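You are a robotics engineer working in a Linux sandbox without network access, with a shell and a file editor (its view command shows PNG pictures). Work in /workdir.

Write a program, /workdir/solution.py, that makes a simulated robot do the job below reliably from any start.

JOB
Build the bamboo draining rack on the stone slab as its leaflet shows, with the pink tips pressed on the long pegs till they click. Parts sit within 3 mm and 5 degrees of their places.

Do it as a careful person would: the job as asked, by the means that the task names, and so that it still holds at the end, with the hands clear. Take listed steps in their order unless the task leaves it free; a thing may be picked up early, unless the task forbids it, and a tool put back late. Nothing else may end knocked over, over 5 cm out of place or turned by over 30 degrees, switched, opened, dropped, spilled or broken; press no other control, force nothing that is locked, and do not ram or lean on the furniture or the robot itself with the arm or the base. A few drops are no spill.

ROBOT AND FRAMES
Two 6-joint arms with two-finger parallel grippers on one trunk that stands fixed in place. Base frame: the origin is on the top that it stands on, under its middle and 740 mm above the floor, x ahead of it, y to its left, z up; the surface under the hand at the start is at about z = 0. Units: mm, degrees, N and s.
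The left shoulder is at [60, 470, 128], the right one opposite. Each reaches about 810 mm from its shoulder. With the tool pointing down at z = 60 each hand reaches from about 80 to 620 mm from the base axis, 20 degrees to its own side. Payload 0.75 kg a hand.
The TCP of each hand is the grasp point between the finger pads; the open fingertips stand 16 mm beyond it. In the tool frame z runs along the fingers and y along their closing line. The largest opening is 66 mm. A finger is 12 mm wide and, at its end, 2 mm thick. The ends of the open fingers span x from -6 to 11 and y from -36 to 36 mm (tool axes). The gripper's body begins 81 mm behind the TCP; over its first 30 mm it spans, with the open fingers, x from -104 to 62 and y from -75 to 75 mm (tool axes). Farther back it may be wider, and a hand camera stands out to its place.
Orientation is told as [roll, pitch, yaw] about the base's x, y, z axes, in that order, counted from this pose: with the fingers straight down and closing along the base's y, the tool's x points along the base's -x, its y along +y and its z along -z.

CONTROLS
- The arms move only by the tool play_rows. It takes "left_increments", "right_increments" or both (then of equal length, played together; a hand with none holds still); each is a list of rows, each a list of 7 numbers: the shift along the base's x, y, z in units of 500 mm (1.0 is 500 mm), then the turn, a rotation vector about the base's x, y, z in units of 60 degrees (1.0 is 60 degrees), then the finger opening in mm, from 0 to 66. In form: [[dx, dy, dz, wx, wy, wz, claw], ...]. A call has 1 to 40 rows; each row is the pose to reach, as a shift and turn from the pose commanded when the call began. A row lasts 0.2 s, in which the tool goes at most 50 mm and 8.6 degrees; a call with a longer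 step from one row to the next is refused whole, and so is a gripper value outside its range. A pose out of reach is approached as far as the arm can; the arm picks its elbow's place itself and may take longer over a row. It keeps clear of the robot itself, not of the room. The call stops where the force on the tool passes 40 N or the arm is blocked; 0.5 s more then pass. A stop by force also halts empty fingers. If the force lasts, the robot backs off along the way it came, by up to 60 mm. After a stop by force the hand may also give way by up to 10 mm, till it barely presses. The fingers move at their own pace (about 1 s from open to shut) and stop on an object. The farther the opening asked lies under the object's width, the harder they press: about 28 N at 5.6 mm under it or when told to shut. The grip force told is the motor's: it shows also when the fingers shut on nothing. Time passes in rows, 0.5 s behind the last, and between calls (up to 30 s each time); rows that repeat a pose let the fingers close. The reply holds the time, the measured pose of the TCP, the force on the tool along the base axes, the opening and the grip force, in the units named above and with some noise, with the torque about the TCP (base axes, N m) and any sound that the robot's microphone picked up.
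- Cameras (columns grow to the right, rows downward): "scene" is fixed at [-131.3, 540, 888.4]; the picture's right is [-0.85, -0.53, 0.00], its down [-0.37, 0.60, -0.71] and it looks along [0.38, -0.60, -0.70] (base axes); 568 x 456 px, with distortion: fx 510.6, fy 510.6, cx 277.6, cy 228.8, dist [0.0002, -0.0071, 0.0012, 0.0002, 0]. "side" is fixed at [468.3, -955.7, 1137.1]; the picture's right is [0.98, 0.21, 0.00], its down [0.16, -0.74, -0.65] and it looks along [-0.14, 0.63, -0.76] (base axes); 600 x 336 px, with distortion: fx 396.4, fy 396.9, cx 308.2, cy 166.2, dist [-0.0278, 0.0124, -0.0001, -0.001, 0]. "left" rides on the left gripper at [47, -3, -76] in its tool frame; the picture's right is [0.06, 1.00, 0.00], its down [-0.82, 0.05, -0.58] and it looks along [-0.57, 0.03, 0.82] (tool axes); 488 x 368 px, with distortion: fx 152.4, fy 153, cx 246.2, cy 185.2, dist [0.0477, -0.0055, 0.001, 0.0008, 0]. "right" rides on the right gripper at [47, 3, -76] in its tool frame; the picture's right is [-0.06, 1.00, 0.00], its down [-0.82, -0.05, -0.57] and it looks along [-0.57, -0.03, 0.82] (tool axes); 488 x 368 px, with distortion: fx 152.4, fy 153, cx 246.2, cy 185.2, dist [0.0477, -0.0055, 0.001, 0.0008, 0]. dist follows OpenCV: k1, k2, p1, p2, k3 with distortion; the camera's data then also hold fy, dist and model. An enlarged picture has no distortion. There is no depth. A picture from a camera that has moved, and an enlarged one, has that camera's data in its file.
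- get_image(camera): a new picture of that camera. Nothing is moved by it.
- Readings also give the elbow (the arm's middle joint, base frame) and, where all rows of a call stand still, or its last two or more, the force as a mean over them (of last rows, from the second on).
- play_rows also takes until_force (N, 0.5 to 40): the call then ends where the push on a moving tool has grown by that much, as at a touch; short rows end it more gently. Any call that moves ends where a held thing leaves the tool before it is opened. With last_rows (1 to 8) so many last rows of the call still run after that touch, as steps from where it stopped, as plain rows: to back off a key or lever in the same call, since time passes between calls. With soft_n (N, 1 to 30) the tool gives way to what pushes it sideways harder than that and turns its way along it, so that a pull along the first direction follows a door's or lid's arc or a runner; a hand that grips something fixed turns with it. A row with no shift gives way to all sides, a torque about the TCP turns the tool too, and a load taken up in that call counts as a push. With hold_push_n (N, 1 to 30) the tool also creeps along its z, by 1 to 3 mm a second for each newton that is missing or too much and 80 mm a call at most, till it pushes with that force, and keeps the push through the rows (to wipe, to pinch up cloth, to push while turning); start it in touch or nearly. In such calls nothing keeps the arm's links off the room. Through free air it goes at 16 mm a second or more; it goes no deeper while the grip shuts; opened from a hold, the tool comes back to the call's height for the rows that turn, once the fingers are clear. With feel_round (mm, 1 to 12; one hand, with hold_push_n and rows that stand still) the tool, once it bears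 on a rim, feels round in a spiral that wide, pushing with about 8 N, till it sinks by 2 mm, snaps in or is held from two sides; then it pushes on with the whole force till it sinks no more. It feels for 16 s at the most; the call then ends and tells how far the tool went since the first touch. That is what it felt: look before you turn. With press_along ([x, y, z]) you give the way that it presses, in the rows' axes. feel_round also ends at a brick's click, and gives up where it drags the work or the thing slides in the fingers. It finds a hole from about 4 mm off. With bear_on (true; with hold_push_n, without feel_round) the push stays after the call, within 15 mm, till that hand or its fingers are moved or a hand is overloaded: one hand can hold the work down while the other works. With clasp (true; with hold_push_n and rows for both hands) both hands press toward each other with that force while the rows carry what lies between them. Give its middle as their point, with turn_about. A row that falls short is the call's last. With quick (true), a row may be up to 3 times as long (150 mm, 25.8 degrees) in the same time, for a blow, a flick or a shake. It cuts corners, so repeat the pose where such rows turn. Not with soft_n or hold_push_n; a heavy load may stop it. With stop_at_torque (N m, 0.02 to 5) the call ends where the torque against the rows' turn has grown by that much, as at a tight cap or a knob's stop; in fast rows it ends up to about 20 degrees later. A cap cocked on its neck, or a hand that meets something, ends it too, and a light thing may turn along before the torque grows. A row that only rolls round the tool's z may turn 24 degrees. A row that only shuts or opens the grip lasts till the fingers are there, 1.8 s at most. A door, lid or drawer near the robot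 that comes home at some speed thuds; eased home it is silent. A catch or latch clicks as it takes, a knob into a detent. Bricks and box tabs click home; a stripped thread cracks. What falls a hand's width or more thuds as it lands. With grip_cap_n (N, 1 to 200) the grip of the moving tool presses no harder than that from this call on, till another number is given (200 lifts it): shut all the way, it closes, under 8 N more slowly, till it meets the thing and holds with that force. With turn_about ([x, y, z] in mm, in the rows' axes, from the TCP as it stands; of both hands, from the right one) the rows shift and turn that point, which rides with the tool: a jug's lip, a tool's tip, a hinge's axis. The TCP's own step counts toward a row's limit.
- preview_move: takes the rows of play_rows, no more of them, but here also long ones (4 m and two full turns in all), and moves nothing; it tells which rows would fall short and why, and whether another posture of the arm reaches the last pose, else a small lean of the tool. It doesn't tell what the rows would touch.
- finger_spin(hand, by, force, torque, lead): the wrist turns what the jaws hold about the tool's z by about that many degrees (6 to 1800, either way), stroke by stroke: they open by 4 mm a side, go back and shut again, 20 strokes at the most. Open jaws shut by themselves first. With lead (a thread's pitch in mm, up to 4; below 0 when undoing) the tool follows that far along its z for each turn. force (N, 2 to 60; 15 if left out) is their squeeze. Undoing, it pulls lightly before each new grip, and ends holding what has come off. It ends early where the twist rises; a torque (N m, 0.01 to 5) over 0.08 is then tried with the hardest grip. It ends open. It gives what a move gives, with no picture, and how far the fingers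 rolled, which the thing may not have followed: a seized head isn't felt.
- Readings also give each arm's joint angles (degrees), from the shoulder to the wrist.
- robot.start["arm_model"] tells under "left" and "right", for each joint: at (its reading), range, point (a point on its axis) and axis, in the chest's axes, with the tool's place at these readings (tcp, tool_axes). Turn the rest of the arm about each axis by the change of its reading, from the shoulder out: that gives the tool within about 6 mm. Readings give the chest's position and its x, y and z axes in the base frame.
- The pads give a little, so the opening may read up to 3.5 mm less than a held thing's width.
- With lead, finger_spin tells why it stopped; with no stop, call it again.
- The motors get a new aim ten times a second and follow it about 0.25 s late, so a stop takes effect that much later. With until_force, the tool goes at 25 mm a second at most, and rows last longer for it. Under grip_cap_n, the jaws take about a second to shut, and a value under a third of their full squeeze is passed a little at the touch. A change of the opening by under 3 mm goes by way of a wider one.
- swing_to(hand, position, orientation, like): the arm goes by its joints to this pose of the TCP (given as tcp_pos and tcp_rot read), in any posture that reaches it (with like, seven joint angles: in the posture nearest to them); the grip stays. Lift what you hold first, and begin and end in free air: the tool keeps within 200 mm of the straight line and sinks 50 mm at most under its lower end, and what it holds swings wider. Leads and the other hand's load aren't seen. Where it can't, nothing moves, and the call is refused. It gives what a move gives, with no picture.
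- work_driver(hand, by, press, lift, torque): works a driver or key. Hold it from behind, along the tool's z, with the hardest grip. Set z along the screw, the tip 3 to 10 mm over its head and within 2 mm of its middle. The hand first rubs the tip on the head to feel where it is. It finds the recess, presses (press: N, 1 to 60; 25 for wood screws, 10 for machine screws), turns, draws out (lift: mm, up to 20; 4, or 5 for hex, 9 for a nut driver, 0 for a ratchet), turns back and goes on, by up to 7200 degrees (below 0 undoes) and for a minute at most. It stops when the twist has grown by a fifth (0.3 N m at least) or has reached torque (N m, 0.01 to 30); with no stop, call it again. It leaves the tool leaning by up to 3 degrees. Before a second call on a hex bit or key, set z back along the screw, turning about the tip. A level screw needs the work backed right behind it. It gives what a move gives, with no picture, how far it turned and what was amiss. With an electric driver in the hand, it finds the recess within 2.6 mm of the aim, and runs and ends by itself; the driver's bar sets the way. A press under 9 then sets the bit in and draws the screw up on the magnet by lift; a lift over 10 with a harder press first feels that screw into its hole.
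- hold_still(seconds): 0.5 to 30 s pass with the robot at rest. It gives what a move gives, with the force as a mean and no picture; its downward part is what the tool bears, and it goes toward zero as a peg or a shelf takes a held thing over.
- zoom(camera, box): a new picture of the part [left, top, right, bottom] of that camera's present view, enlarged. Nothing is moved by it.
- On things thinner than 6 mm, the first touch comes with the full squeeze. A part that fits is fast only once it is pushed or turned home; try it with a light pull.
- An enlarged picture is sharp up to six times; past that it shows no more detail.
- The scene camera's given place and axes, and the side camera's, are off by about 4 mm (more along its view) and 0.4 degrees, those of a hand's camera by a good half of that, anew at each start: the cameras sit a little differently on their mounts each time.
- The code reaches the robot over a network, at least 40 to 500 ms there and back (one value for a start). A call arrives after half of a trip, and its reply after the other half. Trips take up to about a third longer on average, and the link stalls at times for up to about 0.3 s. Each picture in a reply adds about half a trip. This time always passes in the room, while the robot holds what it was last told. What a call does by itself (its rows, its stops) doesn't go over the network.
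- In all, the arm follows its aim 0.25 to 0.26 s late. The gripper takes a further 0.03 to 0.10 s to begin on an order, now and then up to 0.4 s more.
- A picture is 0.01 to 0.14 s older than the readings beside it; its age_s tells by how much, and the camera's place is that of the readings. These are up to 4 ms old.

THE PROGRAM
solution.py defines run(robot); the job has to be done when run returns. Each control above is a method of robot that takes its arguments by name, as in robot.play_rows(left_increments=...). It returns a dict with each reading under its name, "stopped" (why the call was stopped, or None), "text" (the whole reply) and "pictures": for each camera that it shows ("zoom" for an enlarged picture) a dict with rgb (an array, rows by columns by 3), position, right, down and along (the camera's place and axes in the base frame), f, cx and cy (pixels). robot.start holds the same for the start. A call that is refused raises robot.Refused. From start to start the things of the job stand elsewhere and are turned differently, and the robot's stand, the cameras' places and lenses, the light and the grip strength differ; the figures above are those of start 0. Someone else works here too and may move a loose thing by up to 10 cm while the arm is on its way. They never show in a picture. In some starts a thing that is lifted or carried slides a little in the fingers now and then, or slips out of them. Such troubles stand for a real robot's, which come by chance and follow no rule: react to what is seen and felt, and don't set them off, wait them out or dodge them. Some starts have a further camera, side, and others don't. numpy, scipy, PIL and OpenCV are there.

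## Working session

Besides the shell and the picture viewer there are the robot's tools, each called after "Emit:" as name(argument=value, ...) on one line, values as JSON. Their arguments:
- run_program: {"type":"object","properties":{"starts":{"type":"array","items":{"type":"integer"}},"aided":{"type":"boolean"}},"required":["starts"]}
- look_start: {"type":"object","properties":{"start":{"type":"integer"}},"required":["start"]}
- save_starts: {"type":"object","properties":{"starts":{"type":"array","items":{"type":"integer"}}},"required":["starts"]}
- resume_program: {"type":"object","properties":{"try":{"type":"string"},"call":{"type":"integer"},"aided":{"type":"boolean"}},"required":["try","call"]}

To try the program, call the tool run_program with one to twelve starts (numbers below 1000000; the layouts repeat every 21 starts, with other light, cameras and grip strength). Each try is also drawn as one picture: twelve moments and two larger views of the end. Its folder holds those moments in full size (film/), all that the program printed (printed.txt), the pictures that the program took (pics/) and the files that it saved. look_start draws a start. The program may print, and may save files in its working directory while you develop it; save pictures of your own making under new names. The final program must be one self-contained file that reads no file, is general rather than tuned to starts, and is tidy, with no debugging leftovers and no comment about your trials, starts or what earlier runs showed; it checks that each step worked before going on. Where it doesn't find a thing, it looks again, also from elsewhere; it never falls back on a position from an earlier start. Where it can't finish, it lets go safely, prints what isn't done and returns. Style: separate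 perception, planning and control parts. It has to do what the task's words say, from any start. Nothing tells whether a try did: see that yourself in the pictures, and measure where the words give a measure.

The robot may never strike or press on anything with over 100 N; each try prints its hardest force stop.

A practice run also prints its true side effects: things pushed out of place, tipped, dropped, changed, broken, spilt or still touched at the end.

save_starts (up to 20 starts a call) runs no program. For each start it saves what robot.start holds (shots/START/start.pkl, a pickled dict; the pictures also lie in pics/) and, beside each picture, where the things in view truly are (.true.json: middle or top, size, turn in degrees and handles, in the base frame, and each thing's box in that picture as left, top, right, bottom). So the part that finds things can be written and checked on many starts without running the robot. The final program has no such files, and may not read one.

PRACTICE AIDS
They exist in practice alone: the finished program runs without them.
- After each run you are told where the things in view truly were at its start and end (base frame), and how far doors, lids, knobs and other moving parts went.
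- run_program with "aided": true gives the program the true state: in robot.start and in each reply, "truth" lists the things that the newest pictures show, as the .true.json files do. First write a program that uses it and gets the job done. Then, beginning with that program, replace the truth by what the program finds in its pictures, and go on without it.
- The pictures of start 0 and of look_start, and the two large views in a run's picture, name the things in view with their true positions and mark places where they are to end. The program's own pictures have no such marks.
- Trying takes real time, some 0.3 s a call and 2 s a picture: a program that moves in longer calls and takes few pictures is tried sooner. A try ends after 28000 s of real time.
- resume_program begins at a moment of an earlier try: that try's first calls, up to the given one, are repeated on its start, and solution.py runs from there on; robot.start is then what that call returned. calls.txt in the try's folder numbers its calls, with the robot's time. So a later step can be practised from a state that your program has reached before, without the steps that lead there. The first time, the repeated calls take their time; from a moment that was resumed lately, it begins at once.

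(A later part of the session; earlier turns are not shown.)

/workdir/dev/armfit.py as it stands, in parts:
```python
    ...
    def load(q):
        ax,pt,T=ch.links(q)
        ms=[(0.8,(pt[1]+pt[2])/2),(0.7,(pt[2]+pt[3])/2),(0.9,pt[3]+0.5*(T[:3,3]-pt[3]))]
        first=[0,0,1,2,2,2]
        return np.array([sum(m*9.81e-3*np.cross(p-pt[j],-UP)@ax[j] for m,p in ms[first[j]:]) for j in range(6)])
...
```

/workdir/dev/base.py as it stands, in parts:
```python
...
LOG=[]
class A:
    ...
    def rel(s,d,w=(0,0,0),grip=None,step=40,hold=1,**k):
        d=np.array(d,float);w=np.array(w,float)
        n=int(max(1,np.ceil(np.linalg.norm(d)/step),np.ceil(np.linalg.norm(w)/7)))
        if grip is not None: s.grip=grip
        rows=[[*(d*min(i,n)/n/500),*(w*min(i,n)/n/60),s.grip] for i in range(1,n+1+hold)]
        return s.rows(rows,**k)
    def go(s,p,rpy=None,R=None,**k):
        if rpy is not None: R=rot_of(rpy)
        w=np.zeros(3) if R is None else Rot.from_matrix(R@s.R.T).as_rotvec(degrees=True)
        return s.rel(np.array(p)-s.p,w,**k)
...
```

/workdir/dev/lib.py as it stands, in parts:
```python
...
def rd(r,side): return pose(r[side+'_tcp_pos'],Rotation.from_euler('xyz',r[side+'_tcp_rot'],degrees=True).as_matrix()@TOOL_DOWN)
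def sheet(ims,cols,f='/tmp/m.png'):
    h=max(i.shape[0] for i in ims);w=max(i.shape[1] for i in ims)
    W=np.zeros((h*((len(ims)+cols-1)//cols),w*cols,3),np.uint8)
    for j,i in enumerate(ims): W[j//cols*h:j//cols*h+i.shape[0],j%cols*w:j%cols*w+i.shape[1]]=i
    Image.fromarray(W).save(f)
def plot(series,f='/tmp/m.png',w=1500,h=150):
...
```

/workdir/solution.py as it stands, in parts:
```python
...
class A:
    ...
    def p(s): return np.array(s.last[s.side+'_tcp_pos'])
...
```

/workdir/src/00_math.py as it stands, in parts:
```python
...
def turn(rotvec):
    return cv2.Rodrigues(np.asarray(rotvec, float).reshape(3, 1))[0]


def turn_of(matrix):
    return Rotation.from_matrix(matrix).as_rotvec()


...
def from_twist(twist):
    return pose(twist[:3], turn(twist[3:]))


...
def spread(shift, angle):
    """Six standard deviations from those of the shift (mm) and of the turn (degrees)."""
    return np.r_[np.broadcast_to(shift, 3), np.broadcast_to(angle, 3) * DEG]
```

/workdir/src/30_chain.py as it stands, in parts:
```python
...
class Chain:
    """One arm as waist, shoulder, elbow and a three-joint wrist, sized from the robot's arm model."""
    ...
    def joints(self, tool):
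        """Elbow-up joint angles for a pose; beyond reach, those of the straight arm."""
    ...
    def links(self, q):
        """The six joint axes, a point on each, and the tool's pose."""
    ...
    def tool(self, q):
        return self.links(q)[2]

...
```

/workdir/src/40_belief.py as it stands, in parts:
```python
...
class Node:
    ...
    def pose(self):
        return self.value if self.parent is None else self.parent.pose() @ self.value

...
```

```bash
cd /workdir
cat > dev/stiff.py <<'E'
exec(open('/workdir/dev/lib.py').read())
ser=[]
for k in (0,13,16):
    L=pickle.load(open(f'runs/005_start{k}/log.pkl','rb')); S=L[0][1]
    ch=Chain(S['arm_model']['right'],np.array(S['chest position']))
    C=rd(S,'right'); D=[];Tq=[]
    for e in L[1:]:
        if e[0]!='right': continue
        r=e[1][-1]; C=pose(C[:3,3]+r[:3]*500,turn(r[3:6]*60*DEG)@C[:3,:3]); T=rd(e[3],'right')
        q=ch.joints(T); D.append((ch.joints(C)-q)/DEG)
        ax,pt,_=ch.links(q); F=np.array(e[3]['right_wrist_force']);M=np.array(e[3]['right_torque'])
        Tq.append(ax@M+np.cross(ax,T[:3,3]-pt)@F/1000)
    D=np.array(D);Tq=np.array(Tq)
    for j in range(6):
        a=np.polyfit(D[:,j],Tq[:,j],1); print(k,j,'Nm/deg',a.round(3),'res',np.std(Tq[:,j]-np.polyval(a,D[:,j])).round(3),'range',np.percentile(D[:,j],[3,97]))
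        if k==0: ser.append((str(j),[D[:,j],(Tq[:,j]-a[1])/a[0]]))
print(e[3]['text'])
plot(ser)
E
python3 dev/stiff.py
```

```text
0 0 Nm/deg [-0.13 -0.04] res 0.196 range [-0.59  0.07]
0 1 Nm/deg [0.01 0.07] res 0.371 range [-1.11  0.21]
0 2 Nm/deg [-1.85 -0.72] res 0.63 range [-1.15  0.18]
0 3 Nm/deg [-0.08  0.05] res 0.098 range [0.29 0.78]
0 4 Nm/deg [-0.04  0.07] res 0.573 range [-0.32  0.32]
0 5 Nm/deg [-0.09 -0.03] res 0.028 range [-0.93  0.07]
13 0 Nm/deg [-0.38 -0.12] res 0.233 range [-0.75  0.03]
13 1 Nm/deg [0.02 0.1 ] res 0.346 range [-0.83  0.51]
13 2 Nm/deg [-1.54 -1.01] res 0.636 range [-1.29 -0.12]
13 3 Nm/deg [-0.04  0.02] res 0.126 range [0.35 0.81]
13 4 Nm/deg [-0.03  0.08] res 0.537 range [-0.19  0.42]
13 5 Nm/deg [-0.08 -0.05] res 0.034 range [-1.09  0.14]
16 0 Nm/deg [-0.31 -0.06] res 0.23 range [-0.57  0.18]
16 1 Nm/deg [0.04 0.07] res 0.361 range [-0.82  0.6 ]
16 2 Nm/deg [-1.59 -1.27] res 0.552 range [-1.59 -0.17]
16 3 Nm/deg [ 0.03 -0.03] res 0.12 range [0.07 0.44]
16 4 Nm/deg [0.08 0.05] res 0.516 range [-0.21  0.55]
16 5 Nm/deg [-0.09 -0.02] res 0.028 range [-0.69  0.35]Traceback (most recent call last):
  File "/workdir/dev/stiff.py", line 17, in <module>
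    print(e[3]['text'])
          ~~~~^^^^^^^^
KeyError: 'text'
```

View /tmp/m.png

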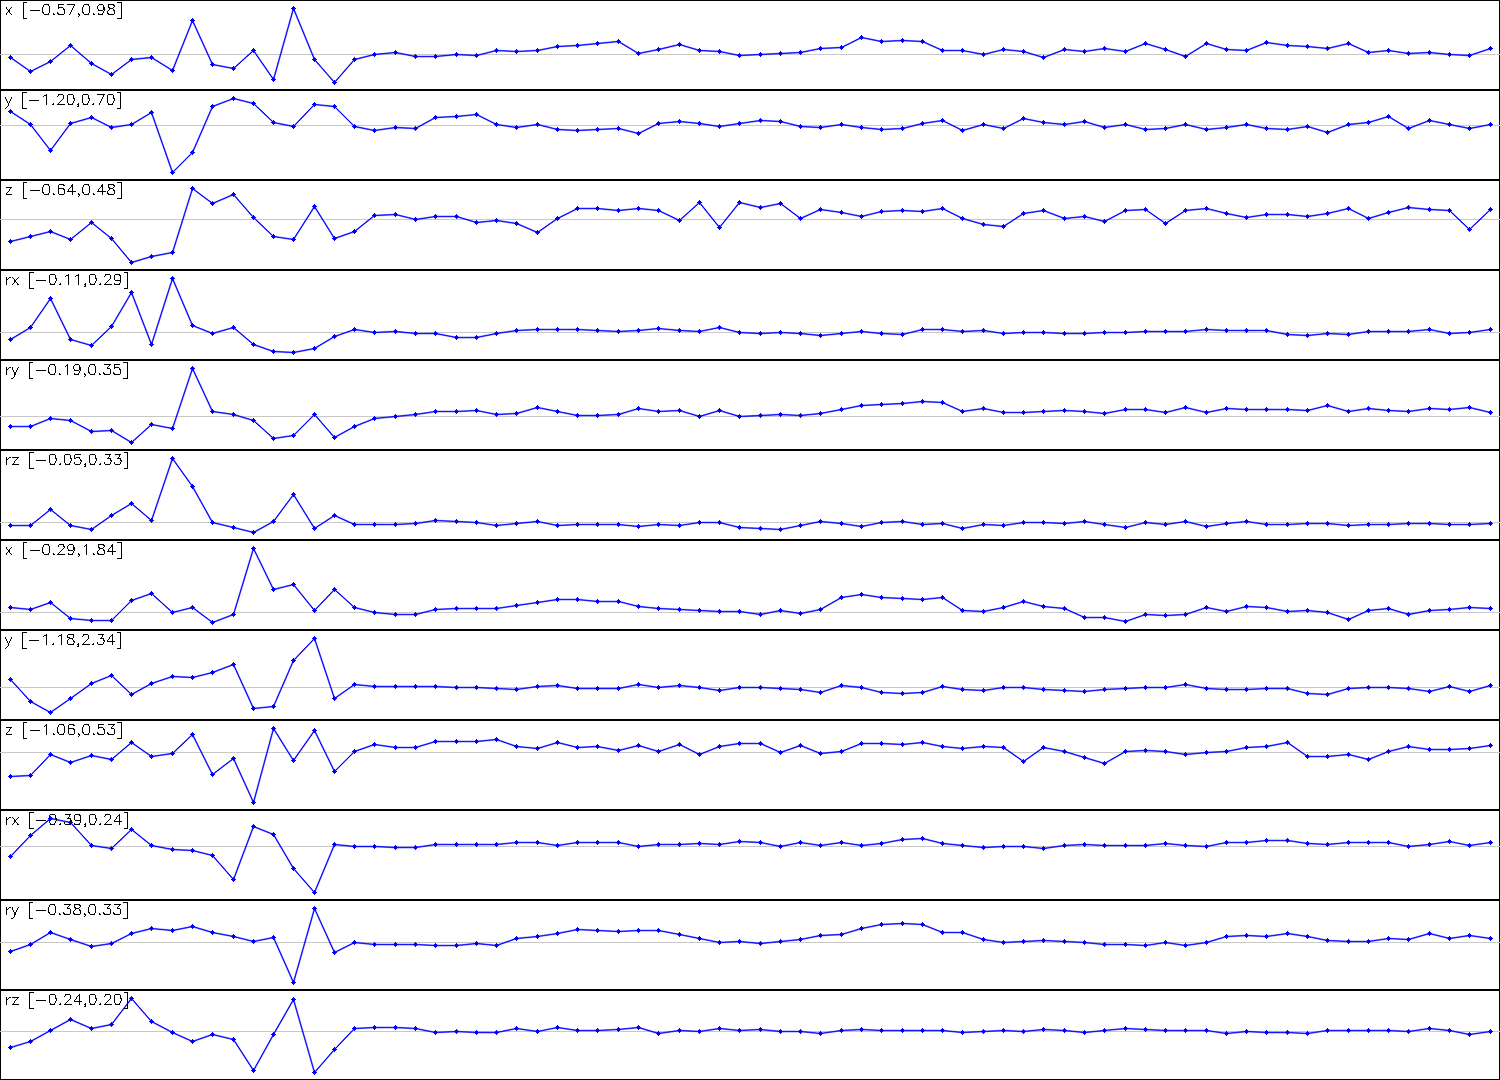

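```bash
cd /workdir; sed -i "s/^print(e\[3\]\['text'\])//; s/ser.append((str(j),\[D\[:,j\],(Tq\[:,j\]-a\[1\])\/a\[0\]\]))/ser.append((str(j),[D[:,j],Tq[:,j]*[1,1,.4,2,.5,5][j]]))/" dev/stiff.py; python3 dev/stiff.py >/dev/null; head -c 1500 runs/005_start0/calls.txt; python3 - <<'E'
import pickle
L=pickle.load(open('runs/005_start0/log.pkl','rb'))
print([e[3] for e in L if e[0]=='right'][5])
E
```

```text
1 2.1 s play_rows
2 3.8 s play_rows
3 4.0 s get_image
4 4.2 s zoom
5 6.8 s play_rows
6 7.0 s get_image
7 7.3 s zoom
8 9.9 s play_rows
9 10.1 s get_image
10 10.3 s zoom
11 11.9 s play_rows
12 12.1 s get_image
13 12.4 s zoom
14 14.9 s play_rows
15 15.1 s get_image
16 15.4 s zoom
17 18.0 s play_rows
18 18.2 s get_image
19 18.4 s zoom
20 21.0 s play_rows
21 21.2 s get_image
22 21.5 s zoom
23 24.1 s play_rows
24 24.2 s get_image
25 24.5 s zoom
26 26.5 s play_rows
27 26.7 s get_image
28 27.0 s zoom
29 30.8 s play_rows
30 31.0 s get_image
31 31.2 s zoom
32 33.0 s play_rows
33 33.2 s get_image
34 33.5 s zoom
35 35.7 s play_rows
36 35.9 s get_image
37 36.1 s zoom
38 38.1 s play_rows
39 38.3 s get_image
40 38.6 s zoom
41 40.8 s play_rows
42 41.0 s get_image
43 41.2 s zoom
44 43.0 s play_rows
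45 43.2 s get_image
46 43.5 s zoom
47 45.4 s play_rows
48 45.6 s get_image
49 45.9 s zoom
50 48.1 s play_rows
51 48.3 s get_image
52 48.5 s zoom
53 50.3 s play_rows
54 50.5 s get_image
55 50.8 s zoom
56 52.0 s play_rows
57 53.1 s play_rows
58 53.3 s zoom
59 54.5 s play_rows
60 55.5 s play_rows
61 55.7 s zoom
62 56.9 s play_rows
63 58.0 s play_rows
64 58.1 s zoom
65 59.4 s play_rows
66 60.5 s play_rows
67 60.7 s zoom
68 61.8 s play_rows
69 62.9 s play_rows
70 63.1 s zoom
71 64.3 s play_rows
72 65.4 s play_rows
73 65.6 s zoom
74 66.8 s play_rows
75 67.9 s play_rows
76 68.1 s zoom
77 69.2 s play_rows
78 70.3 s play_rows
79 70.5 s zoom
80 71.7 s play_rows
81 72.8 s play_rows
82 73.0 s zoom
83 74.1 s pl{'stopped': None, 'text': "clock: 14.9\nleft_tcp_pos: [395.8, 470.4, 268.9]\nleft_tcp_rot: [0.2, 1.1, -0.2]\nleft_wrist_force: [0.1, 0.0, -1.0]\nleft_mean force: [0.34, 0.15, 0.25]\nleft_torque: [-0.01, -0.03, -0.04]\nleft_grip_width: 65.9\nleft_grasp_force: 0.1\nleft_joint angles: [0.0, -3.3, 0.0, 86.1, -0.2, 98.4, -0.2]\nleft_elbow: [99.6, 470.1, 430.0]\nright_tcp_pos: [300.3, -141.5, 118.1]\nright_tcp_rot: [-0.4, 0.3, 45.2]\nright_wrist_force: [0.0, -0.4, 1.9]\nright_mean force: [-0.11, -0.47, 0.89]\nright_torque: [0.02, 0.01, 0.05]\nright_grip_width: 66.3\nright_grasp_force: 0.0\nright_joint angles: [54.0, 12.4, 0.0, 95.2, -0.4, 72.8, 8.9]\nright_elbow: [129.6, -371.3, 407.0]\nright joints allow a turn about the tool's z of: [160.0, -180.0]\nchest position: [0.1, -0.0, 128.0]\nchest axes: [[1.0, 0.0, 0.0], [0.0, 1.0, 0.0], [0.0, 0.0, 1.0]]", 'clock': 14.9, 'left_tcp_pos': [395.8, 470.4, 268.9], 'left_tcp_rot': [0.2, 1.1, -0.2], 'left_wrist_force': [0.1, 0.0, -1.0], 'left_mean force': [0.34, 0.15, 0.25], 'left_torque': [-0.01, -0.03, -0.04], 'left_grip_width': 65.9, 'left_grasp_force':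 0.1, 'left_joint angles': [0.0, -3.3, 0.0, 86.1, -0.2, 98.4, -0.2], 'left_elbow': [99.6, 470.1, 430.0], 'right_tcp_pos': [300.3, -141.5, 118.1], 'right_tcp_rot': [-0.4, 0.3, 45.2], 'right_wrist_force': [0.0, -0.4, 1.9], 'right_mean force': [-0.11, -0.47, 0.89], 'right_torque': [0.02, 0.01, 0.05], 'right_grip_width': 66.3, 'right_grasp_force': 0.0, 'right_joint angles': [54.0, 12.4, 0.0, 95.2, -0.4, 72.8, 8.9], 'right_elbow': [129.6, -371.3, 407.0], "right joints allow a turn about the tool's z of": [160.0, -180.0], 'chest position': [0.1, -0.0, 128.0], 'chest axes': [[1.0, 0.0, 0.0], [0.0, 1.0, 0.0], [0.0, 0.0, 1.0]], 'truth': [{'name': 'drip slab', 'centre': [293.0, -137.0, 11.0], 'size': [320.0, 160.0, 22.0], 'yaw': -90.0, 'tilt': 0, 'foot_top_z': [0.0, 22.0]}, {'name': 'notched rail', 'centre': [417.0, -115.0, 19.0], 'size': [310.0, 22.0, 37.0], 'yaw': -86.0, 'tilt': 0, 'foot_top_z': [0.0, 37.0]}, {'name': 'notched rail', 'centre': [472.0, -82.0, 19.0], 'size': [310.0, 22.0, 37.0], 'yaw': -91.0, 'tilt': 0, 'foot_top_z': [0.0, 37.0]}, {'name': 'cross bar', 'centre': [191.0, 161.0, 10.0], 'size': [20.0, 144.0, 20.0], 'yaw': -7.0, 'tilt': 0, 'foot_top_z': [0.0, 20.0]}, {'name': 'cross bar', 'centre': [286.0, 211.0, 10.0], 'size': [20.0, 144.0, 20.0], 'yaw': -172.0, 'tilt': 0, 'foot_top_z': [0.0, 20.0]}, {'name': 'cross bar', 'centre': [148.0, -175.0, 10.0], 'size': [20.0, 144.0, 20.0], 'yaw': 165.0, 'tilt': 0, 'foot_top_z': [0.0, 20.0]}, {'name': 'cross bar', 'centre': [346.0, 143.0, 10.0], 'size': [20.0, 144.0, 20.0], 'yaw': 8.0, 'tilt': 0, 'foot_top_z': [0.0, 20.0]}, {'name': 'long peg', 'centre': [208.0, -347.0, 69.0], 'size': [12.0, 12.0, 125.0], 'yaw': -108.0, 'tilt': 0, 'foot_top_z': [6.0, 131.0]}, {'name': 'long peg', 'centre': [248.0, -359.0, 69.0], 'size': [12.0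, 12.0, 125.0], 'yaw': -108.0, 'tilt': 0, 'foot_top_z': [6.0, 131.0]}, {'name': 'long peg', 'centre': [287.0, -372.0, 69.0], 'size': [12.0, 12.0, 125.0], 'yaw': -108.0, 'tilt': 0, 'foot_top_z': [6.0, 131.0]}, {'name': 'long peg', 'centre': [326.0, -384.0, 69.0], 'size': [12.0, 12.0, 125.0], 'yaw': -108.0, 'tilt': 0, 'foot_top_z': [6.0, 131.0]}, {'name': 'short peg', 'centre': [195.0, -389.0, 46.0], 'size': [12.0, 12.0, 80.0], 'yaw': -108.0, 'tilt': 0, 'foot_top_z': [6.0, 86.0]}, {'name': 'short peg', 'centre': [234.0, -401.0, 46.0], 'size': [12.0, 12.0, 80.0], 'yaw': -108.0, 'tilt': 0, 'foot_top_z': [6.0, 86.0]}, {'name': 'short peg', 'centre': [273.0, -414.0, 46.0], 'size': [12.0, 12.0, 80.0], 'yaw': -108.0, 'tilt': 0, 'foot_top_z': [6.0, 86.0]}, {'name': 'short peg', 'centre': [312.0, -426.0, 46.0], 'size': [12.0, 12.0, 80.0], 'yaw': -108.0, 'tilt': 0, 'foot_top_z': [6.0, 86.0]}, {'name': 'cup plate', 'centre': [517.0, 214.0, 7.0], 'size': [58.0, 144.0, 14.0], 'yaw': 177.0, 'tilt': 0, 'foot_top_z': [0.0, 14.0]}]}
```

View /tmp/m.png

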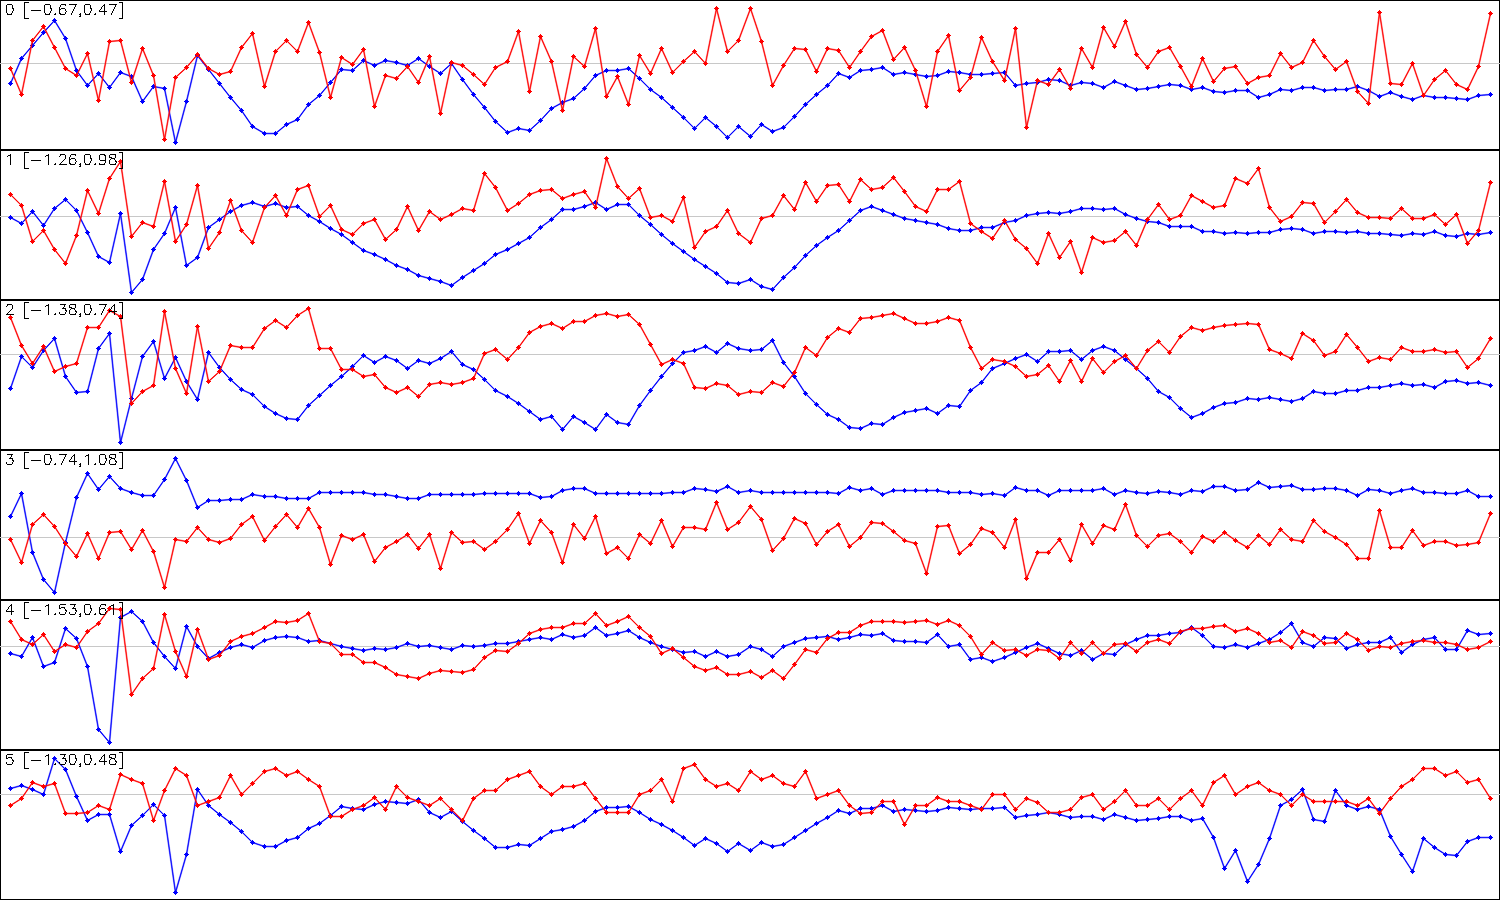

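```bash
cd /workdir; cat > dev/mk.sh <<'E'
#!/bin/bash
# mk.sh [extra files]: build solution.py from src plus experiment files
cd /workdir; cat src/*.py "$@" > solution.py; python3 -m py_compile solution.py && wc -l solution.py
E
chmod +x dev/mk.sh
cat > dev/x1.py <<'E'

import pickle
def rd(r,side): return pose(r[side+'_tcp_pos'],Rotation.from_euler('xyz',r[side+'_tcp_rot'],degrees=True).as_matrix()@TOOL_DOWN)
def run(robot):
    S=robot.start; ch=Chain(S['arm_model']['right'],np.array(S['chest position'])); st={'c':rd(S,'right')}
    def play(ps):
        c=st['c']
        rows=[[*map(float,np.r_[(p[:3,3]-c[:3,3])/500,turn_of(p[:3,:3]@c[:3,:3].T)/(60*DEG)]),66.] for p in ps]
        r=robot.play_rows(right_increments=rows); st['c']=ps[-1]; return r
    def line(b,n):
        a=st['c']; w=turn_of(b[:3,:3]@a[:3,:3].T)
        return [pose(a[:3,3]+(b[:3,3]-a[:3,3])*s,turn(w*s)@a[:3,:3]) for s in np.linspace(0,1,n+1)[1:]]
    play(line(pose((300,-140,270),TOOL_DOWN),8)); T0=pose((300,-140,130),TOOL_DOWN); play(line(T0,6))
    h=np.array([.27,.7,.6,.7,.3,.45])*DEG; rng=np.random.default_rng(1); log=[]
    alt=np.array([1,1,-1,1,1,1])
    pats={'p2 2.5-.8 x12':np.linspace(2.5,.8,12)*(-1)**np.arange(12),
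          'p2 4-1 x16':np.linspace(4,1,16)*(-1)**np.arange(16),
          'p4 1.6-.7 x16':np.repeat(np.linspace(1.6,.7,8)*(-1)**np.arange(8),2),
          'p4 2-.5 x24':np.repeat(np.linspace(2,.5,12)*(-1)**np.arange(12),2),
          'dir':None}
    for name,pat in pats.items():
        for i in range(10):
            T=T0@from_twist(rng.uniform(-1,1,6)*spread(4,.7)); q=ch.joints(T)
            if pat is None: ps=[ch.tool(q+h*alt*a) for a in (-2,-2,-1,0,.5,.8,1,1,1,0)]
            else: ps=[ch.tool(q+h*alt*a) for a in pat]+[T]
            r=play(ps); log.append((name,T,rd(r,'right'),r['clock'],r['stopped']))
    # amplitude response
    q=ch.joints(T0)
    for per in (1,2):
      for a in (1,1.3,1.6,2,2.5,3):
        for s in (1,-1):
            r=play([ch.tool(q+h*alt*a*s*x) for x in np.repeat([1,-1,1,-1,1],per)]+[T0]); log.append((f'amp{per} {a} {s}',T0,rd(r,'right'),r['clock'],r['stopped']))
    pickle.dump((log,S['arm_model'],S['chest position']),open('log.pkl','wb'))
E
dev/mk.sh dev/x1.py
```

```text
774 solution.py
```

Emit:
run_program(starts=[0,13,5], aided=true)

```text
start 0: the program ran to its end; ended at 260 s after 76 calls; force stops 0; side effects: none; picture: runs/007_start0/film.png
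truly, at the start (base frame, mm): drip slab middle [293.0, -137.0, 11.0], turned -90.0 degrees; notched rail middle [417.0, -115.0, 19.0], turned -86.0 degrees; notched rail middle [472.0, -82.0, 19.0], turned -91.0 degrees; cross bar middle [191.0, 161.0, 10.0], turned -7.0 degrees; cross bar middle [286.0, 211.0, 10.0], turned -172.0 degrees; cross bar middle [148.0, -175.0, 10.0], turned 165.0 degrees; cross bar middle [346.0, 143.0, 10.0], turned 8.0 degrees; long peg middle [208.0, -347.0, 69.0], turned -108.0 degrees; long peg middle [248.0, -359.0, 69.0], turned -108.0 degrees; long peg middle [287.0, -372.0, 69.0], turned -108.0 degrees; long peg middle [326.0, -384.0, 69.0], turned -108.0 degrees; short peg middle [195.0, -389.0, 46.0], turned -108.0 degrees; short peg middle [234.0, -401.0, 46.0], turned -108.0 degrees; short peg middle [273.0, -414.0, 46.0], turned -108.0 degrees; short peg middle [312.0, -426.0, 46.0], turned -108.0 degrees; cup plate middle [517.0, 214.0, 7.0], turned 177.0 degrees
truly, at the end (base frame, mm): drip slab middle [293.0, -137.0, 11.0], turned -90.0 degrees; notched rail middle [417.0, -115.0, 19.0], turned -86.0 degrees; notched rail middle [472.0, -82.0, 19.0], turned -91.0 degrees; cross bar middle [191.0, 161.0, 10.0], turned -7.0 degrees; cross bar middle [286.0, 211.0, 10.0], turned -172.0 degrees; cross bar middle [148.0, -175.0, 10.0], turned 165.0 degrees; cross bar middle [346.0, 143.0, 10.0], turned 8.0 degrees; long peg middle [208.0, -347.0, 69.0], turned -108.0 degrees; long peg middle [248.0, -359.0, 69.0], turned -108.0 degrees; long peg middle [287.0, -372.0, 69.0], turned -108.0 degrees; long peg middle [326.0, -384.0, 69.0], turned -108.0 degrees; short peg middle [195.0, -389.0, 46.0], turned -108.0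 degrees; short peg middle [234.0, -401.0, 46.0], turned -108.0 degrees; short peg middle [273.0, -414.0, 46.0], turned -108.0 degrees; short peg middle [312.0, -426.0, 46.0], turned -108.0 degrees; cup plate middle [517.0, 214.0, 7.0], turned 177.0 degrees

start 13: the program ran to its end; ended at 265 s after 76 calls; force stops 0; side effects: none; picture: runs/007_start13/film.png
truly, at the start (base frame, mm): drip slab middle [310.0, -129.0, 11.0], turned -90.0 degrees; notched rail middle [430.0, -143.0, 19.0], turned -92.0 degrees; notched rail middle [494.0, -153.0, 19.0], turned -89.0 degrees; cross bar middle [137.0, 213.0, 10.0], turned -155.0 degrees; cross bar middle [259.0, 164.0, 10.0], turned 22.0 degrees; cross bar middle [104.0, 12.0, 10.0], turned -163.0 degrees; cross bar middle [401.0, 140.0, 10.0], turned 13.0 degrees; long peg middle [185.0, -324.0, 69.0], turned -104.0 degrees; long peg middle [224.0, -333.0, 69.0], turned -104.0 degrees; long peg middle [264.0, -343.0, 69.0], turned -104.0 degrees; long peg middle [304.0, -353.0, 69.0], turned -104.0 degrees; short peg middle [174.0, -367.0, 46.0], turned -104.0 degrees; short peg middle [214.0, -376.0, 46.0], turned -104.0 degrees; short peg middle [254.0, -386.0, 46.0], turned -104.0 degrees; short peg middle [294.0, -395.0, 46.0], turned -104.0 degrees; cup plate middle [522.0, 166.0, 7.0], turned -82.0 degrees
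truly, at the end (base frame, mm): drip slab middle [310.0, -129.0, 11.0], turned -90.0 degrees; notched rail middle [430.0, -143.0, 19.0], turned -92.0 degrees; notched rail middle [494.0, -153.0, 19.0], turned -89.0 degrees; cross bar middle [137.0, 213.0, 10.0], turned -155.0 degrees; cross bar middle [259.0, 164.0, 10.0], turned 22.0 degrees; cross bar middle [104.0, 12.0, 10.0], turned -163.0 degrees; cross bar middle [401.0, 140.0, 10.0], turned 13.0 degrees; long peg middle [185.0, -324.0, 69.0], turned -104.0 degrees; long peg middle [224.0, -333.0, 69.0], turned -104.0 degrees; long peg middle [264.0, -343.0, 69.0], turned -104.0 degrees; long peg middle [304.0, -353.0, 69.0], turned -104.0 degrees; short peg middle [174.0, -367.0, 46.0], turned -104.0 degrees; short peg middle [214.0, -376.0, 46.0], turned -104.0 degrees; short peg middle [294.0, -395.0, 46.0], turned -104.0 degrees; cup plate middle [522.0, 166.0, 7.0], turned -82.0 degrees; chopstick cup middle [454.0, -362.0, 53.0], turned 16.0 degrees

start 5: the program ran to its end; ended at 262 s after 76 calls; force stops 0; side effects: none; picture: runs/007_start5/film.png
truly, at the start (base frame, mm): drip slab middle [300.0, -135.0, 11.0], turned -90.0 degrees; notched rail middle [418.0, -200.0, 19.0], turned -89.0 degrees; notched rail middle [484.0, -171.0, 19.0], turned -86.0 degrees; cross bar middle [216.0, 148.0, 10.0], turned -18.0 degrees; cross bar middle [282.0, 131.0, 10.0], turned -176.0 degrees; cross bar middle [52.0, 158.0, 10.0], turned 18.0 degrees; cross bar middle [358.0, 114.0, 10.0], turned 2.0 degrees; long peg middle [248.0, -361.0, 69.0], turned -91.0 degrees; long peg middle [289.0, -361.0, 69.0], turned -91.0 degrees; long peg middle [330.0, -362.0, 69.0],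 turned -91.0 degrees; long peg middle [371.0, -363.0, 69.0], turned -91.0 degrees; short peg middle [247.0, -405.0, 46.0], turned -91.0 degrees; short peg middle [288.0, -405.0, 46.0], turned -91.0 degrees; short peg middle [329.0, -406.0, 46.0], turned -91.0 degrees; short peg middle [370.0, -407.0, 46.0], turned -91.0 degrees; cup plate middle [457.0, 86.0, 7.0], turned -13.0 degrees
truly, at the end (base frame, mm): drip slab middle [300.0, -135.0, 11.0], turned -90.0 degrees; notched rail middle [418.0, -200.0, 19.0], turned -89.0 degrees; notched rail middle [484.0, -171.0, 19.0], turned -86.0 degrees; cross bar middle [216.0, 148.0, 10.0], turned -18.0 degrees; cross bar middle [282.0, 131.0, 10.0], turned -176.0 degrees; cross bar middle [52.0, 158.0, 10.0], turned 18.0 degrees; cross bar middle [358.0, 114.0, 10.0], turned 2.0 degrees; long peg middle [248.0, -361.0, 69.0], turned -91.0 degrees; long peg middle [289.0, -361.0, 69.0], turned -91.0 degrees; long peg middle [330.0, -362.0, 69.0], turned -91.0 degrees; long peg middle [371.0, -363.0, 69.0], turned -91.0 degrees; short peg middle [247.0, -405.0, 46.0], turned -91.0 degrees; short peg middle [288.0, -405.0, 46.0], turned -91.0 degrees; short peg middle [329.0, -406.0, 46.0], turned -91.0 degrees; short peg middle [370.0, -407.0, 46.0], turned -91.0 degrees; cup plate middle [457.0, 86.0, 7.0], turned -13.0 degrees
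```

```bash
cd /workdir; cat > /tmp/a.py <<'E'
exec(open('/workdir/dev/lib.py').read())
for k in (0,13,5):
    log,am,chest=pickle.load(open(f'runs/007_start{k}/log.pkl','rb')); ch=Chain(am['right'],np.array(chest))
    names=list(dict.fromkeys(l[0] for l in log))
    for n in names:
        if n.startswith('amp'): continue
        L=[l for l in log if l[0]==n]
        d=np.array([l[2][:3,3]-l[1][:3,3] for l in L]); dq=np.array([(ch.joints(l[2])-ch.joints(l[1]))/DEG for l in L])
        print(k,f'{n:16}',d.mean(0),d.std(0),dq.mean(0),dq.std(0),round((L[-1][3]-L[0][3])/9,1))
    A=[l for l in log if l[0].startswith('amp')]
    if k==0:
      for a,b in zip(A[::2],A[1::2]): print(a[0],(ch.joints(a[2])-ch.joints(b[2]))/DEG/2,(ch.joints(a[2])+ch.joints(b[2])-2*ch.joints(a[1]))/DEG/2)
E
python3 /tmp/a.py
```

```text
0 p2 2.5-.8 x12    [-0.78 -1.98 -5.58] [0.45 0.37 0.34] [ 0.27  0.43  0.51 -0.72 -0.13  0.44] [0.03 0.07 0.13 0.07 0.15 0.11] 3.3
0 p2 4-1 x16       [-0.85 -2.08 -5.47] [0.29 0.37 0.48] [ 0.27  0.39  0.54 -0.73 -0.14  0.36] [0.04 0.06 0.07 0.06 0.1  0.13] 4.1
0 p4 1.6-.7 x16    [-0.73 -1.89 -5.48] [0.4  0.33 0.29] [ 0.24  0.45  0.46 -0.66 -0.08  0.37] [0.05 0.07 0.07 0.08 0.09 0.08] 4.1
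0 p4 2-.5 x24      [-0.68 -1.94 -5.62] [0.32 0.38 0.27] [ 0.27  0.42  0.52 -0.74 -0.17  0.39] [0.05 0.05 0.05 0.14 0.1  0.09] 5.7
0 dir              [-2.34 -1.26 -5.84] [0.61 0.54 0.26] [ 0.33  0.51  0.45 -0.35  0.06  0.53] [0.06 0.09 0.11 0.17 0.09 0.09] 2.7
amp1 1 1 [ 0.02  0.16 -0.27  0.15  0.09  0.12] [ 0.36  0.72  0.31 -0.73 -0.06  0.51]
amp1 1.3 1 [ 0.03  0.06 -0.05  0.27  0.23  0.1 ] [ 0.3   0.49  0.5  -0.59 -0.11  0.52]
amp1 1.6 1 [ 0.02  0.04 -0.11  0.26  0.06 -0.06] [ 0.29  0.4   0.52 -0.52 -0.23  0.43]
amp1 2 1 [ 0.08  0.12 -0.13  0.24  0.05  0.32] [ 0.26  0.47  0.44 -0.52 -0.03  0.4 ]
amp1 2.5 1 [ 0.08  0.37 -0.29  0.31 -0.05  0.19] [ 0.24  0.49  0.54 -0.62 -0.29  0.31]
amp1 3 1 [ 0.23  0.39 -0.27  0.19  0.07  0.23] [ 0.28  0.45  0.56 -0.51 -0.07  0.47]
amp2 1 1 [ 0.1   0.   -0.09  0.26  0.08  0.22] [ 0.24  0.49  0.46 -0.58 -0.18  0.5 ]
amp2 1.3 1 [-0.05  0.18 -0.22  0.42  0.08 -0.02] [ 0.28  0.37  0.65 -0.48 -0.13  0.26]
amp2 1.6 1 [ 0.23  0.4  -0.37  0.19  0.16  0.28] [ 0.37  0.49  0.44 -0.76 -0.17  0.68]
amp2 2 1 [ 0.31  0.54 -0.32  0.16  0.02  0.46] [ 0.23  0.41  0.5  -0.59 -0.21  0.5 ]
amp2 2.5 1 [ 0.39  0.72 -0.54  0.09  0.06  0.66] [ 0.23  0.42  0.54 -0.63 -0.12  0.4 ]
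amp2 3 1 [ 0.06  0.77 -0.62  0.28  0.16 -0.07] [ 0.29  0.49  0.45 -0.67 -0.04  0.52]
13 p2 2.5-.8 x12    [-2.3  -2.83 -5.12] [0.79 0.64 0.47] [ 0.38  0.11  0.87 -0.74 -0.18  0.55] [0.1  0.07 0.06 0.1  0.11 0.08] 3.4
13 p2 4-1 x16       [-2.22 -2.64 -4.75] [0.54 0.56 0.51] [ 0.38  0.07  0.85 -0.73 -0.21  0.49] [0.05 0.05 0.11 0.09 0.15 0.1 ] 4.2
13 p4 1.6-.7 x16    [-1.99 -2.79 -5.1 ] [0.55 0.31 0.38] [ 0.34  0.12  0.85 -0.73 -0.21  0.39] [0.06 0.08 0.1  0.09 0.1  0.13] 4.2
13 p4 2-.5 x24      [-1.91 -2.94 -4.86] [0.53 0.54 0.28] [ 0.32  0.09  0.84 -0.72 -0.18  0.5 ] [0.05 0.08 0.12 0.11 0.07 0.08] 5.8
13 dir              [-2.28 -1.89 -4.63] [0.86 0.32 0.35] [ 0.31  0.21  0.62 -0.43 -0.05  0.65] [0.07 0.1  0.12 0.15 0.15 0.1 ] 2.7
5 p2 2.5-.8 x12    [-0.66 -2.33 -5.72] [0.47 0.57 0.57] [ 0.29  0.52  0.4  -0.86  0.08  0.42] [0.07 0.03 0.14 0.09 0.12 0.09] 3.3
5 p2 4-1 x16       [-0.35 -2.32 -5.4 ] [0.61 0.8  0.63] [ 0.27  0.49  0.39 -0.9   0.04  0.38] [0.08 0.1  0.22 0.05 0.14 0.09] 4.1
5 p4 1.6-.7 x16    [-0.16 -2.24 -5.63] [0.47 0.65 0.56] [ 0.25  0.53  0.38 -0.88  0.02  0.36] [0.05 0.09 0.14 0.1  0.15 0.14] 4.1
5 p4 2-.5 x24      [-0.51 -2.   -5.3 ] [0.71 0.61 0.64] [ 0.26  0.47  0.39 -0.77  0.    0.42] [0.09 0.14 0.15 0.09 0.12 0.08] 5.7
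5 dir              [-1.21 -1.74 -5.38] [0.86 0.55 0.49] [ 0.26  0.53  0.33 -0.56  0.15  0.56] [0.06 0.11 0.11 0.2  0.14 0.11] 2.7
```

```bash
cd /workdir
cat > dev/x2.py <<'E'
def shot(robot,a,tag,boxes):
    for b in boxes:
        r=robot.get_image(camera=a.side)['pictures'][a.side] if b is None else robot.zoom(camera=a.side,box=b)['pictures']['zoom']
        LOG.append(('pic',tag,{x:y for x,y in a.last.items() if x!='pictures'},r))
def run(robot):
    LOG.append(('start',{k:v for k,v in robot.start.items()}))
    a=A(robot,'right'); b=A(robot,'left')
    b.go([300,380,280],[0,0,0])
    a.go([280,-200,277],[0,0,0])
    for p,r in [([300,-140,200],[0,0,0]),([300,-140,170],[0,0,90]),([300,-140,170],[0,0,-90]),([320,-80,110],[0,0,0]),([330,-80,110],[0,-30,0]),([300,-80,110],[0,20,0]),([300,-80,110],[25,0,0]),([300,-80,110],[-25,0,0]),([300,-20,110],[0,0,-90]),([300,-20,110],[0,0,90]),([330,-140,100],[0,0,0])]:
        a.go(p,r,hold=2); shot(robot,a,'pose',[None,[110,0,378,202]])
    a.go([200,-200,200],[0,0,0]); a.go([60,-200,60],[0,0,0])
    for g in (66,55,44,33,22,12,0):
        a.rel([0,0,0],grip=g,hold=4); shot(robot,a,f'grip{g}',[None,[164,110,326,232]])
    a.go([200,-300,250],[0,0,0])
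    b.go([250,300,200],[0,0,0]);b.go([120,260,90],[0,0,0])
    for g in (66,44,22):
        b.rel([0,0,0],grip=g,hold=4); shot(robot,b,f'left{g}',[None,[164,110,326,232]])
    pickle.dump(LOG,open('log.pkl','wb'))
E
cat dev/base.py dev/x2.py > solution.py
```

```text
(no output)
```

Emit:
run_program(starts=[5,13], aided=true)

```text
start 5: the program ran to its end; ended at 80 s after 70 calls; force stops 0; side effects: none; picture: runs/008_start5/film.png
truly, at the start (base frame, mm): drip slab middle [300.0, -135.0, 11.0], turned -90.0 degrees; notched rail middle [418.0, -200.0, 19.0], turned -89.0 degrees; notched rail middle [484.0, -171.0, 19.0], turned -86.0 degrees; cross bar middle [216.0, 148.0, 10.0], turned -18.0 degrees; cross bar middle [282.0, 131.0, 10.0], turned -176.0 degrees; cross bar middle [52.0, 158.0, 10.0], turned 18.0 degrees; cross bar middle [358.0, 114.0, 10.0], turned 2.0 degrees; long peg middle [248.0, -361.0, 69.0], turned -91.0 degrees; long peg middle [289.0, -361.0, 69.0], turned -91.0 degrees; long peg middle [330.0, -362.0, 69.0], turned -91.0 degrees; long peg middle [371.0, -363.0, 69.0], turned -91.0 degrees; short peg middle [247.0, -405.0, 46.0], turned -91.0 degrees; short peg middle [288.0, -405.0, 46.0], turned -91.0 degrees; short peg middle [329.0, -406.0, 46.0], turned -91.0 degrees; short peg middle [370.0, -407.0, 46.0], turned -91.0 degrees; cup plate middle [457.0, 86.0, 7.0], turned -13.0 degrees
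truly, at the end (base frame, mm): drip slab middle [300.0, -135.0, 11.0], turned -90.0 degrees; notched rail middle [418.0, -200.0, 19.0], turned -89.0 degrees; notched rail middle [484.0, -171.0, 19.0], turned -86.0 degrees; cross bar middle [216.0, 148.0, 10.0], turned -18.0 degrees; cross bar middle [282.0, 131.0, 10.0], turned -176.0 degrees; cross bar middle [52.0, 158.0, 10.0], turned 18.0 degrees; cross bar middle [358.0, 114.0, 10.0], turned 2.0 degrees; long peg middle [248.0, -361.0, 69.0], turned -91.0 degrees; long peg middle [289.0, -361.0, 69.0], turned -91.0 degrees; long peg middle [330.0, -362.0, 69.0], turned -91.0 degrees; long peg middle [371.0, -363.0, 69.0], turned -91.0 degrees; short peg middle [247.0, -405.0, 46.0], turned -91.0 degrees; short peg middle [288.0, -405.0, 46.0], turned -91.0 degrees; short peg middle [329.0, -406.0, 46.0], turned -91.0 degrees; short peg middle [370.0, -407.0, 46.0], turned -91.0 degrees; cup plate middle [457.0, 86.0, 7.0], turned -13.0 degrees

start 13: the program ran to its end; ended at 74 s after 70 calls; force stops 0; side effects: none; picture: runs/008_start13/film.png
truly, at the start (base frame, mm): drip slab middle [310.0, -129.0, 11.0], turned -90.0 degrees; notched rail middle [430.0, -143.0, 19.0], turned -92.0 degrees; notched rail middle [494.0, -153.0, 19.0], turned -89.0 degrees; cross bar middle [137.0, 213.0, 10.0], turned -155.0 degrees; cross bar middle [259.0, 164.0, 10.0], turned 22.0 degrees; cross bar middle [104.0, 12.0, 10.0], turned -163.0 degrees; cross bar middle [401.0, 140.0, 10.0], turned 13.0 degrees; long peg middle [185.0, -324.0, 69.0], turned -104.0 degrees; long peg middle [224.0, -333.0, 69.0], turned -104.0 degrees; long peg middle [264.0, -343.0, 69.0], turned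 -104.0 degrees; long peg middle [304.0, -353.0, 69.0], turned -104.0 degrees; short peg middle [174.0, -367.0, 46.0], turned -104.0 degrees; short peg middle [214.0, -376.0, 46.0], turned -104.0 degrees; short peg middle [254.0, -386.0, 46.0], turned -104.0 degrees; short peg middle [294.0, -395.0, 46.0], turned -104.0 degrees; cup plate middle [522.0, 166.0, 7.0], turned -82.0 degrees
truly, at the end (base frame, mm): drip slab middle [310.0, -129.0, 11.0], turned -90.0 degrees; notched rail middle [430.0, -143.0, 19.0], turned -92.0 degrees; notched rail middle [494.0, -153.0, 19.0], turned -89.0 degrees; cross bar middle [137.0, 213.0, 10.0], turned -155.0 degrees; cross bar middle [259.0, 164.0, 10.0], turned 22.0 degrees; cross bar middle [104.0, 12.0, 10.0], turned -163.0 degrees; cross bar middle [401.0, 140.0, 10.0], turned 13.0 degrees; long peg middle [185.0, -324.0, 69.0], turned -104.0 degrees; long peg middle [224.0, -333.0, 69.0], turned -104.0 degrees; long peg middle [264.0, -343.0, 69.0], turned -104.0 degrees; long peg middle [304.0, -353.0, 69.0], turned -104.0 degrees; short peg middle [174.0, -367.0, 46.0], turned -104.0 degrees; short peg middle [214.0, -376.0, 46.0], turned -104.0 degrees; short peg middle [254.0, -386.0, 46.0], turned -104.0 degrees; short peg middle [294.0, -395.0, 46.0], turned -104.0 degrees; cup plate middle [522.0, 166.0, 7.0], turned -82.0 degrees
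```

```bash
cd /workdir; cat > /tmp/a.py <<'E'
exec(open('/workdir/dev/lib.py').read())
L=pickle.load(open('runs/008_start5/log.pkl','rb'))
P=[e for e in L if e[0]=='pic' and e[1] in('grip66','grip22','grip44')]
print([(e[1],e[2]['right_grip_width'],e[3]['rgb'].shape,e[3]['f']) for e in P])
g=lambda a:(255*(a/255.)**.6).astype(np.uint8)
sheet([g(e[3]['rgb']) for e in P[0::2]+P[1::2]],3)
E
python3 /tmp/a.py
```

```text
[('grip66', 65.9, (368, 488, 3), 152.4), ('grip66', 65.9, (372, 488, 3), 465.0), ('grip44', 43.7, (368, 488, 3), 152.4), ('grip44', 43.7, (372, 488, 3), 465.0), ('grip22', 22.0, (368, 488, 3), 152.4), ('grip22', 22.0, (372, 488, 3), 465.0)]
```

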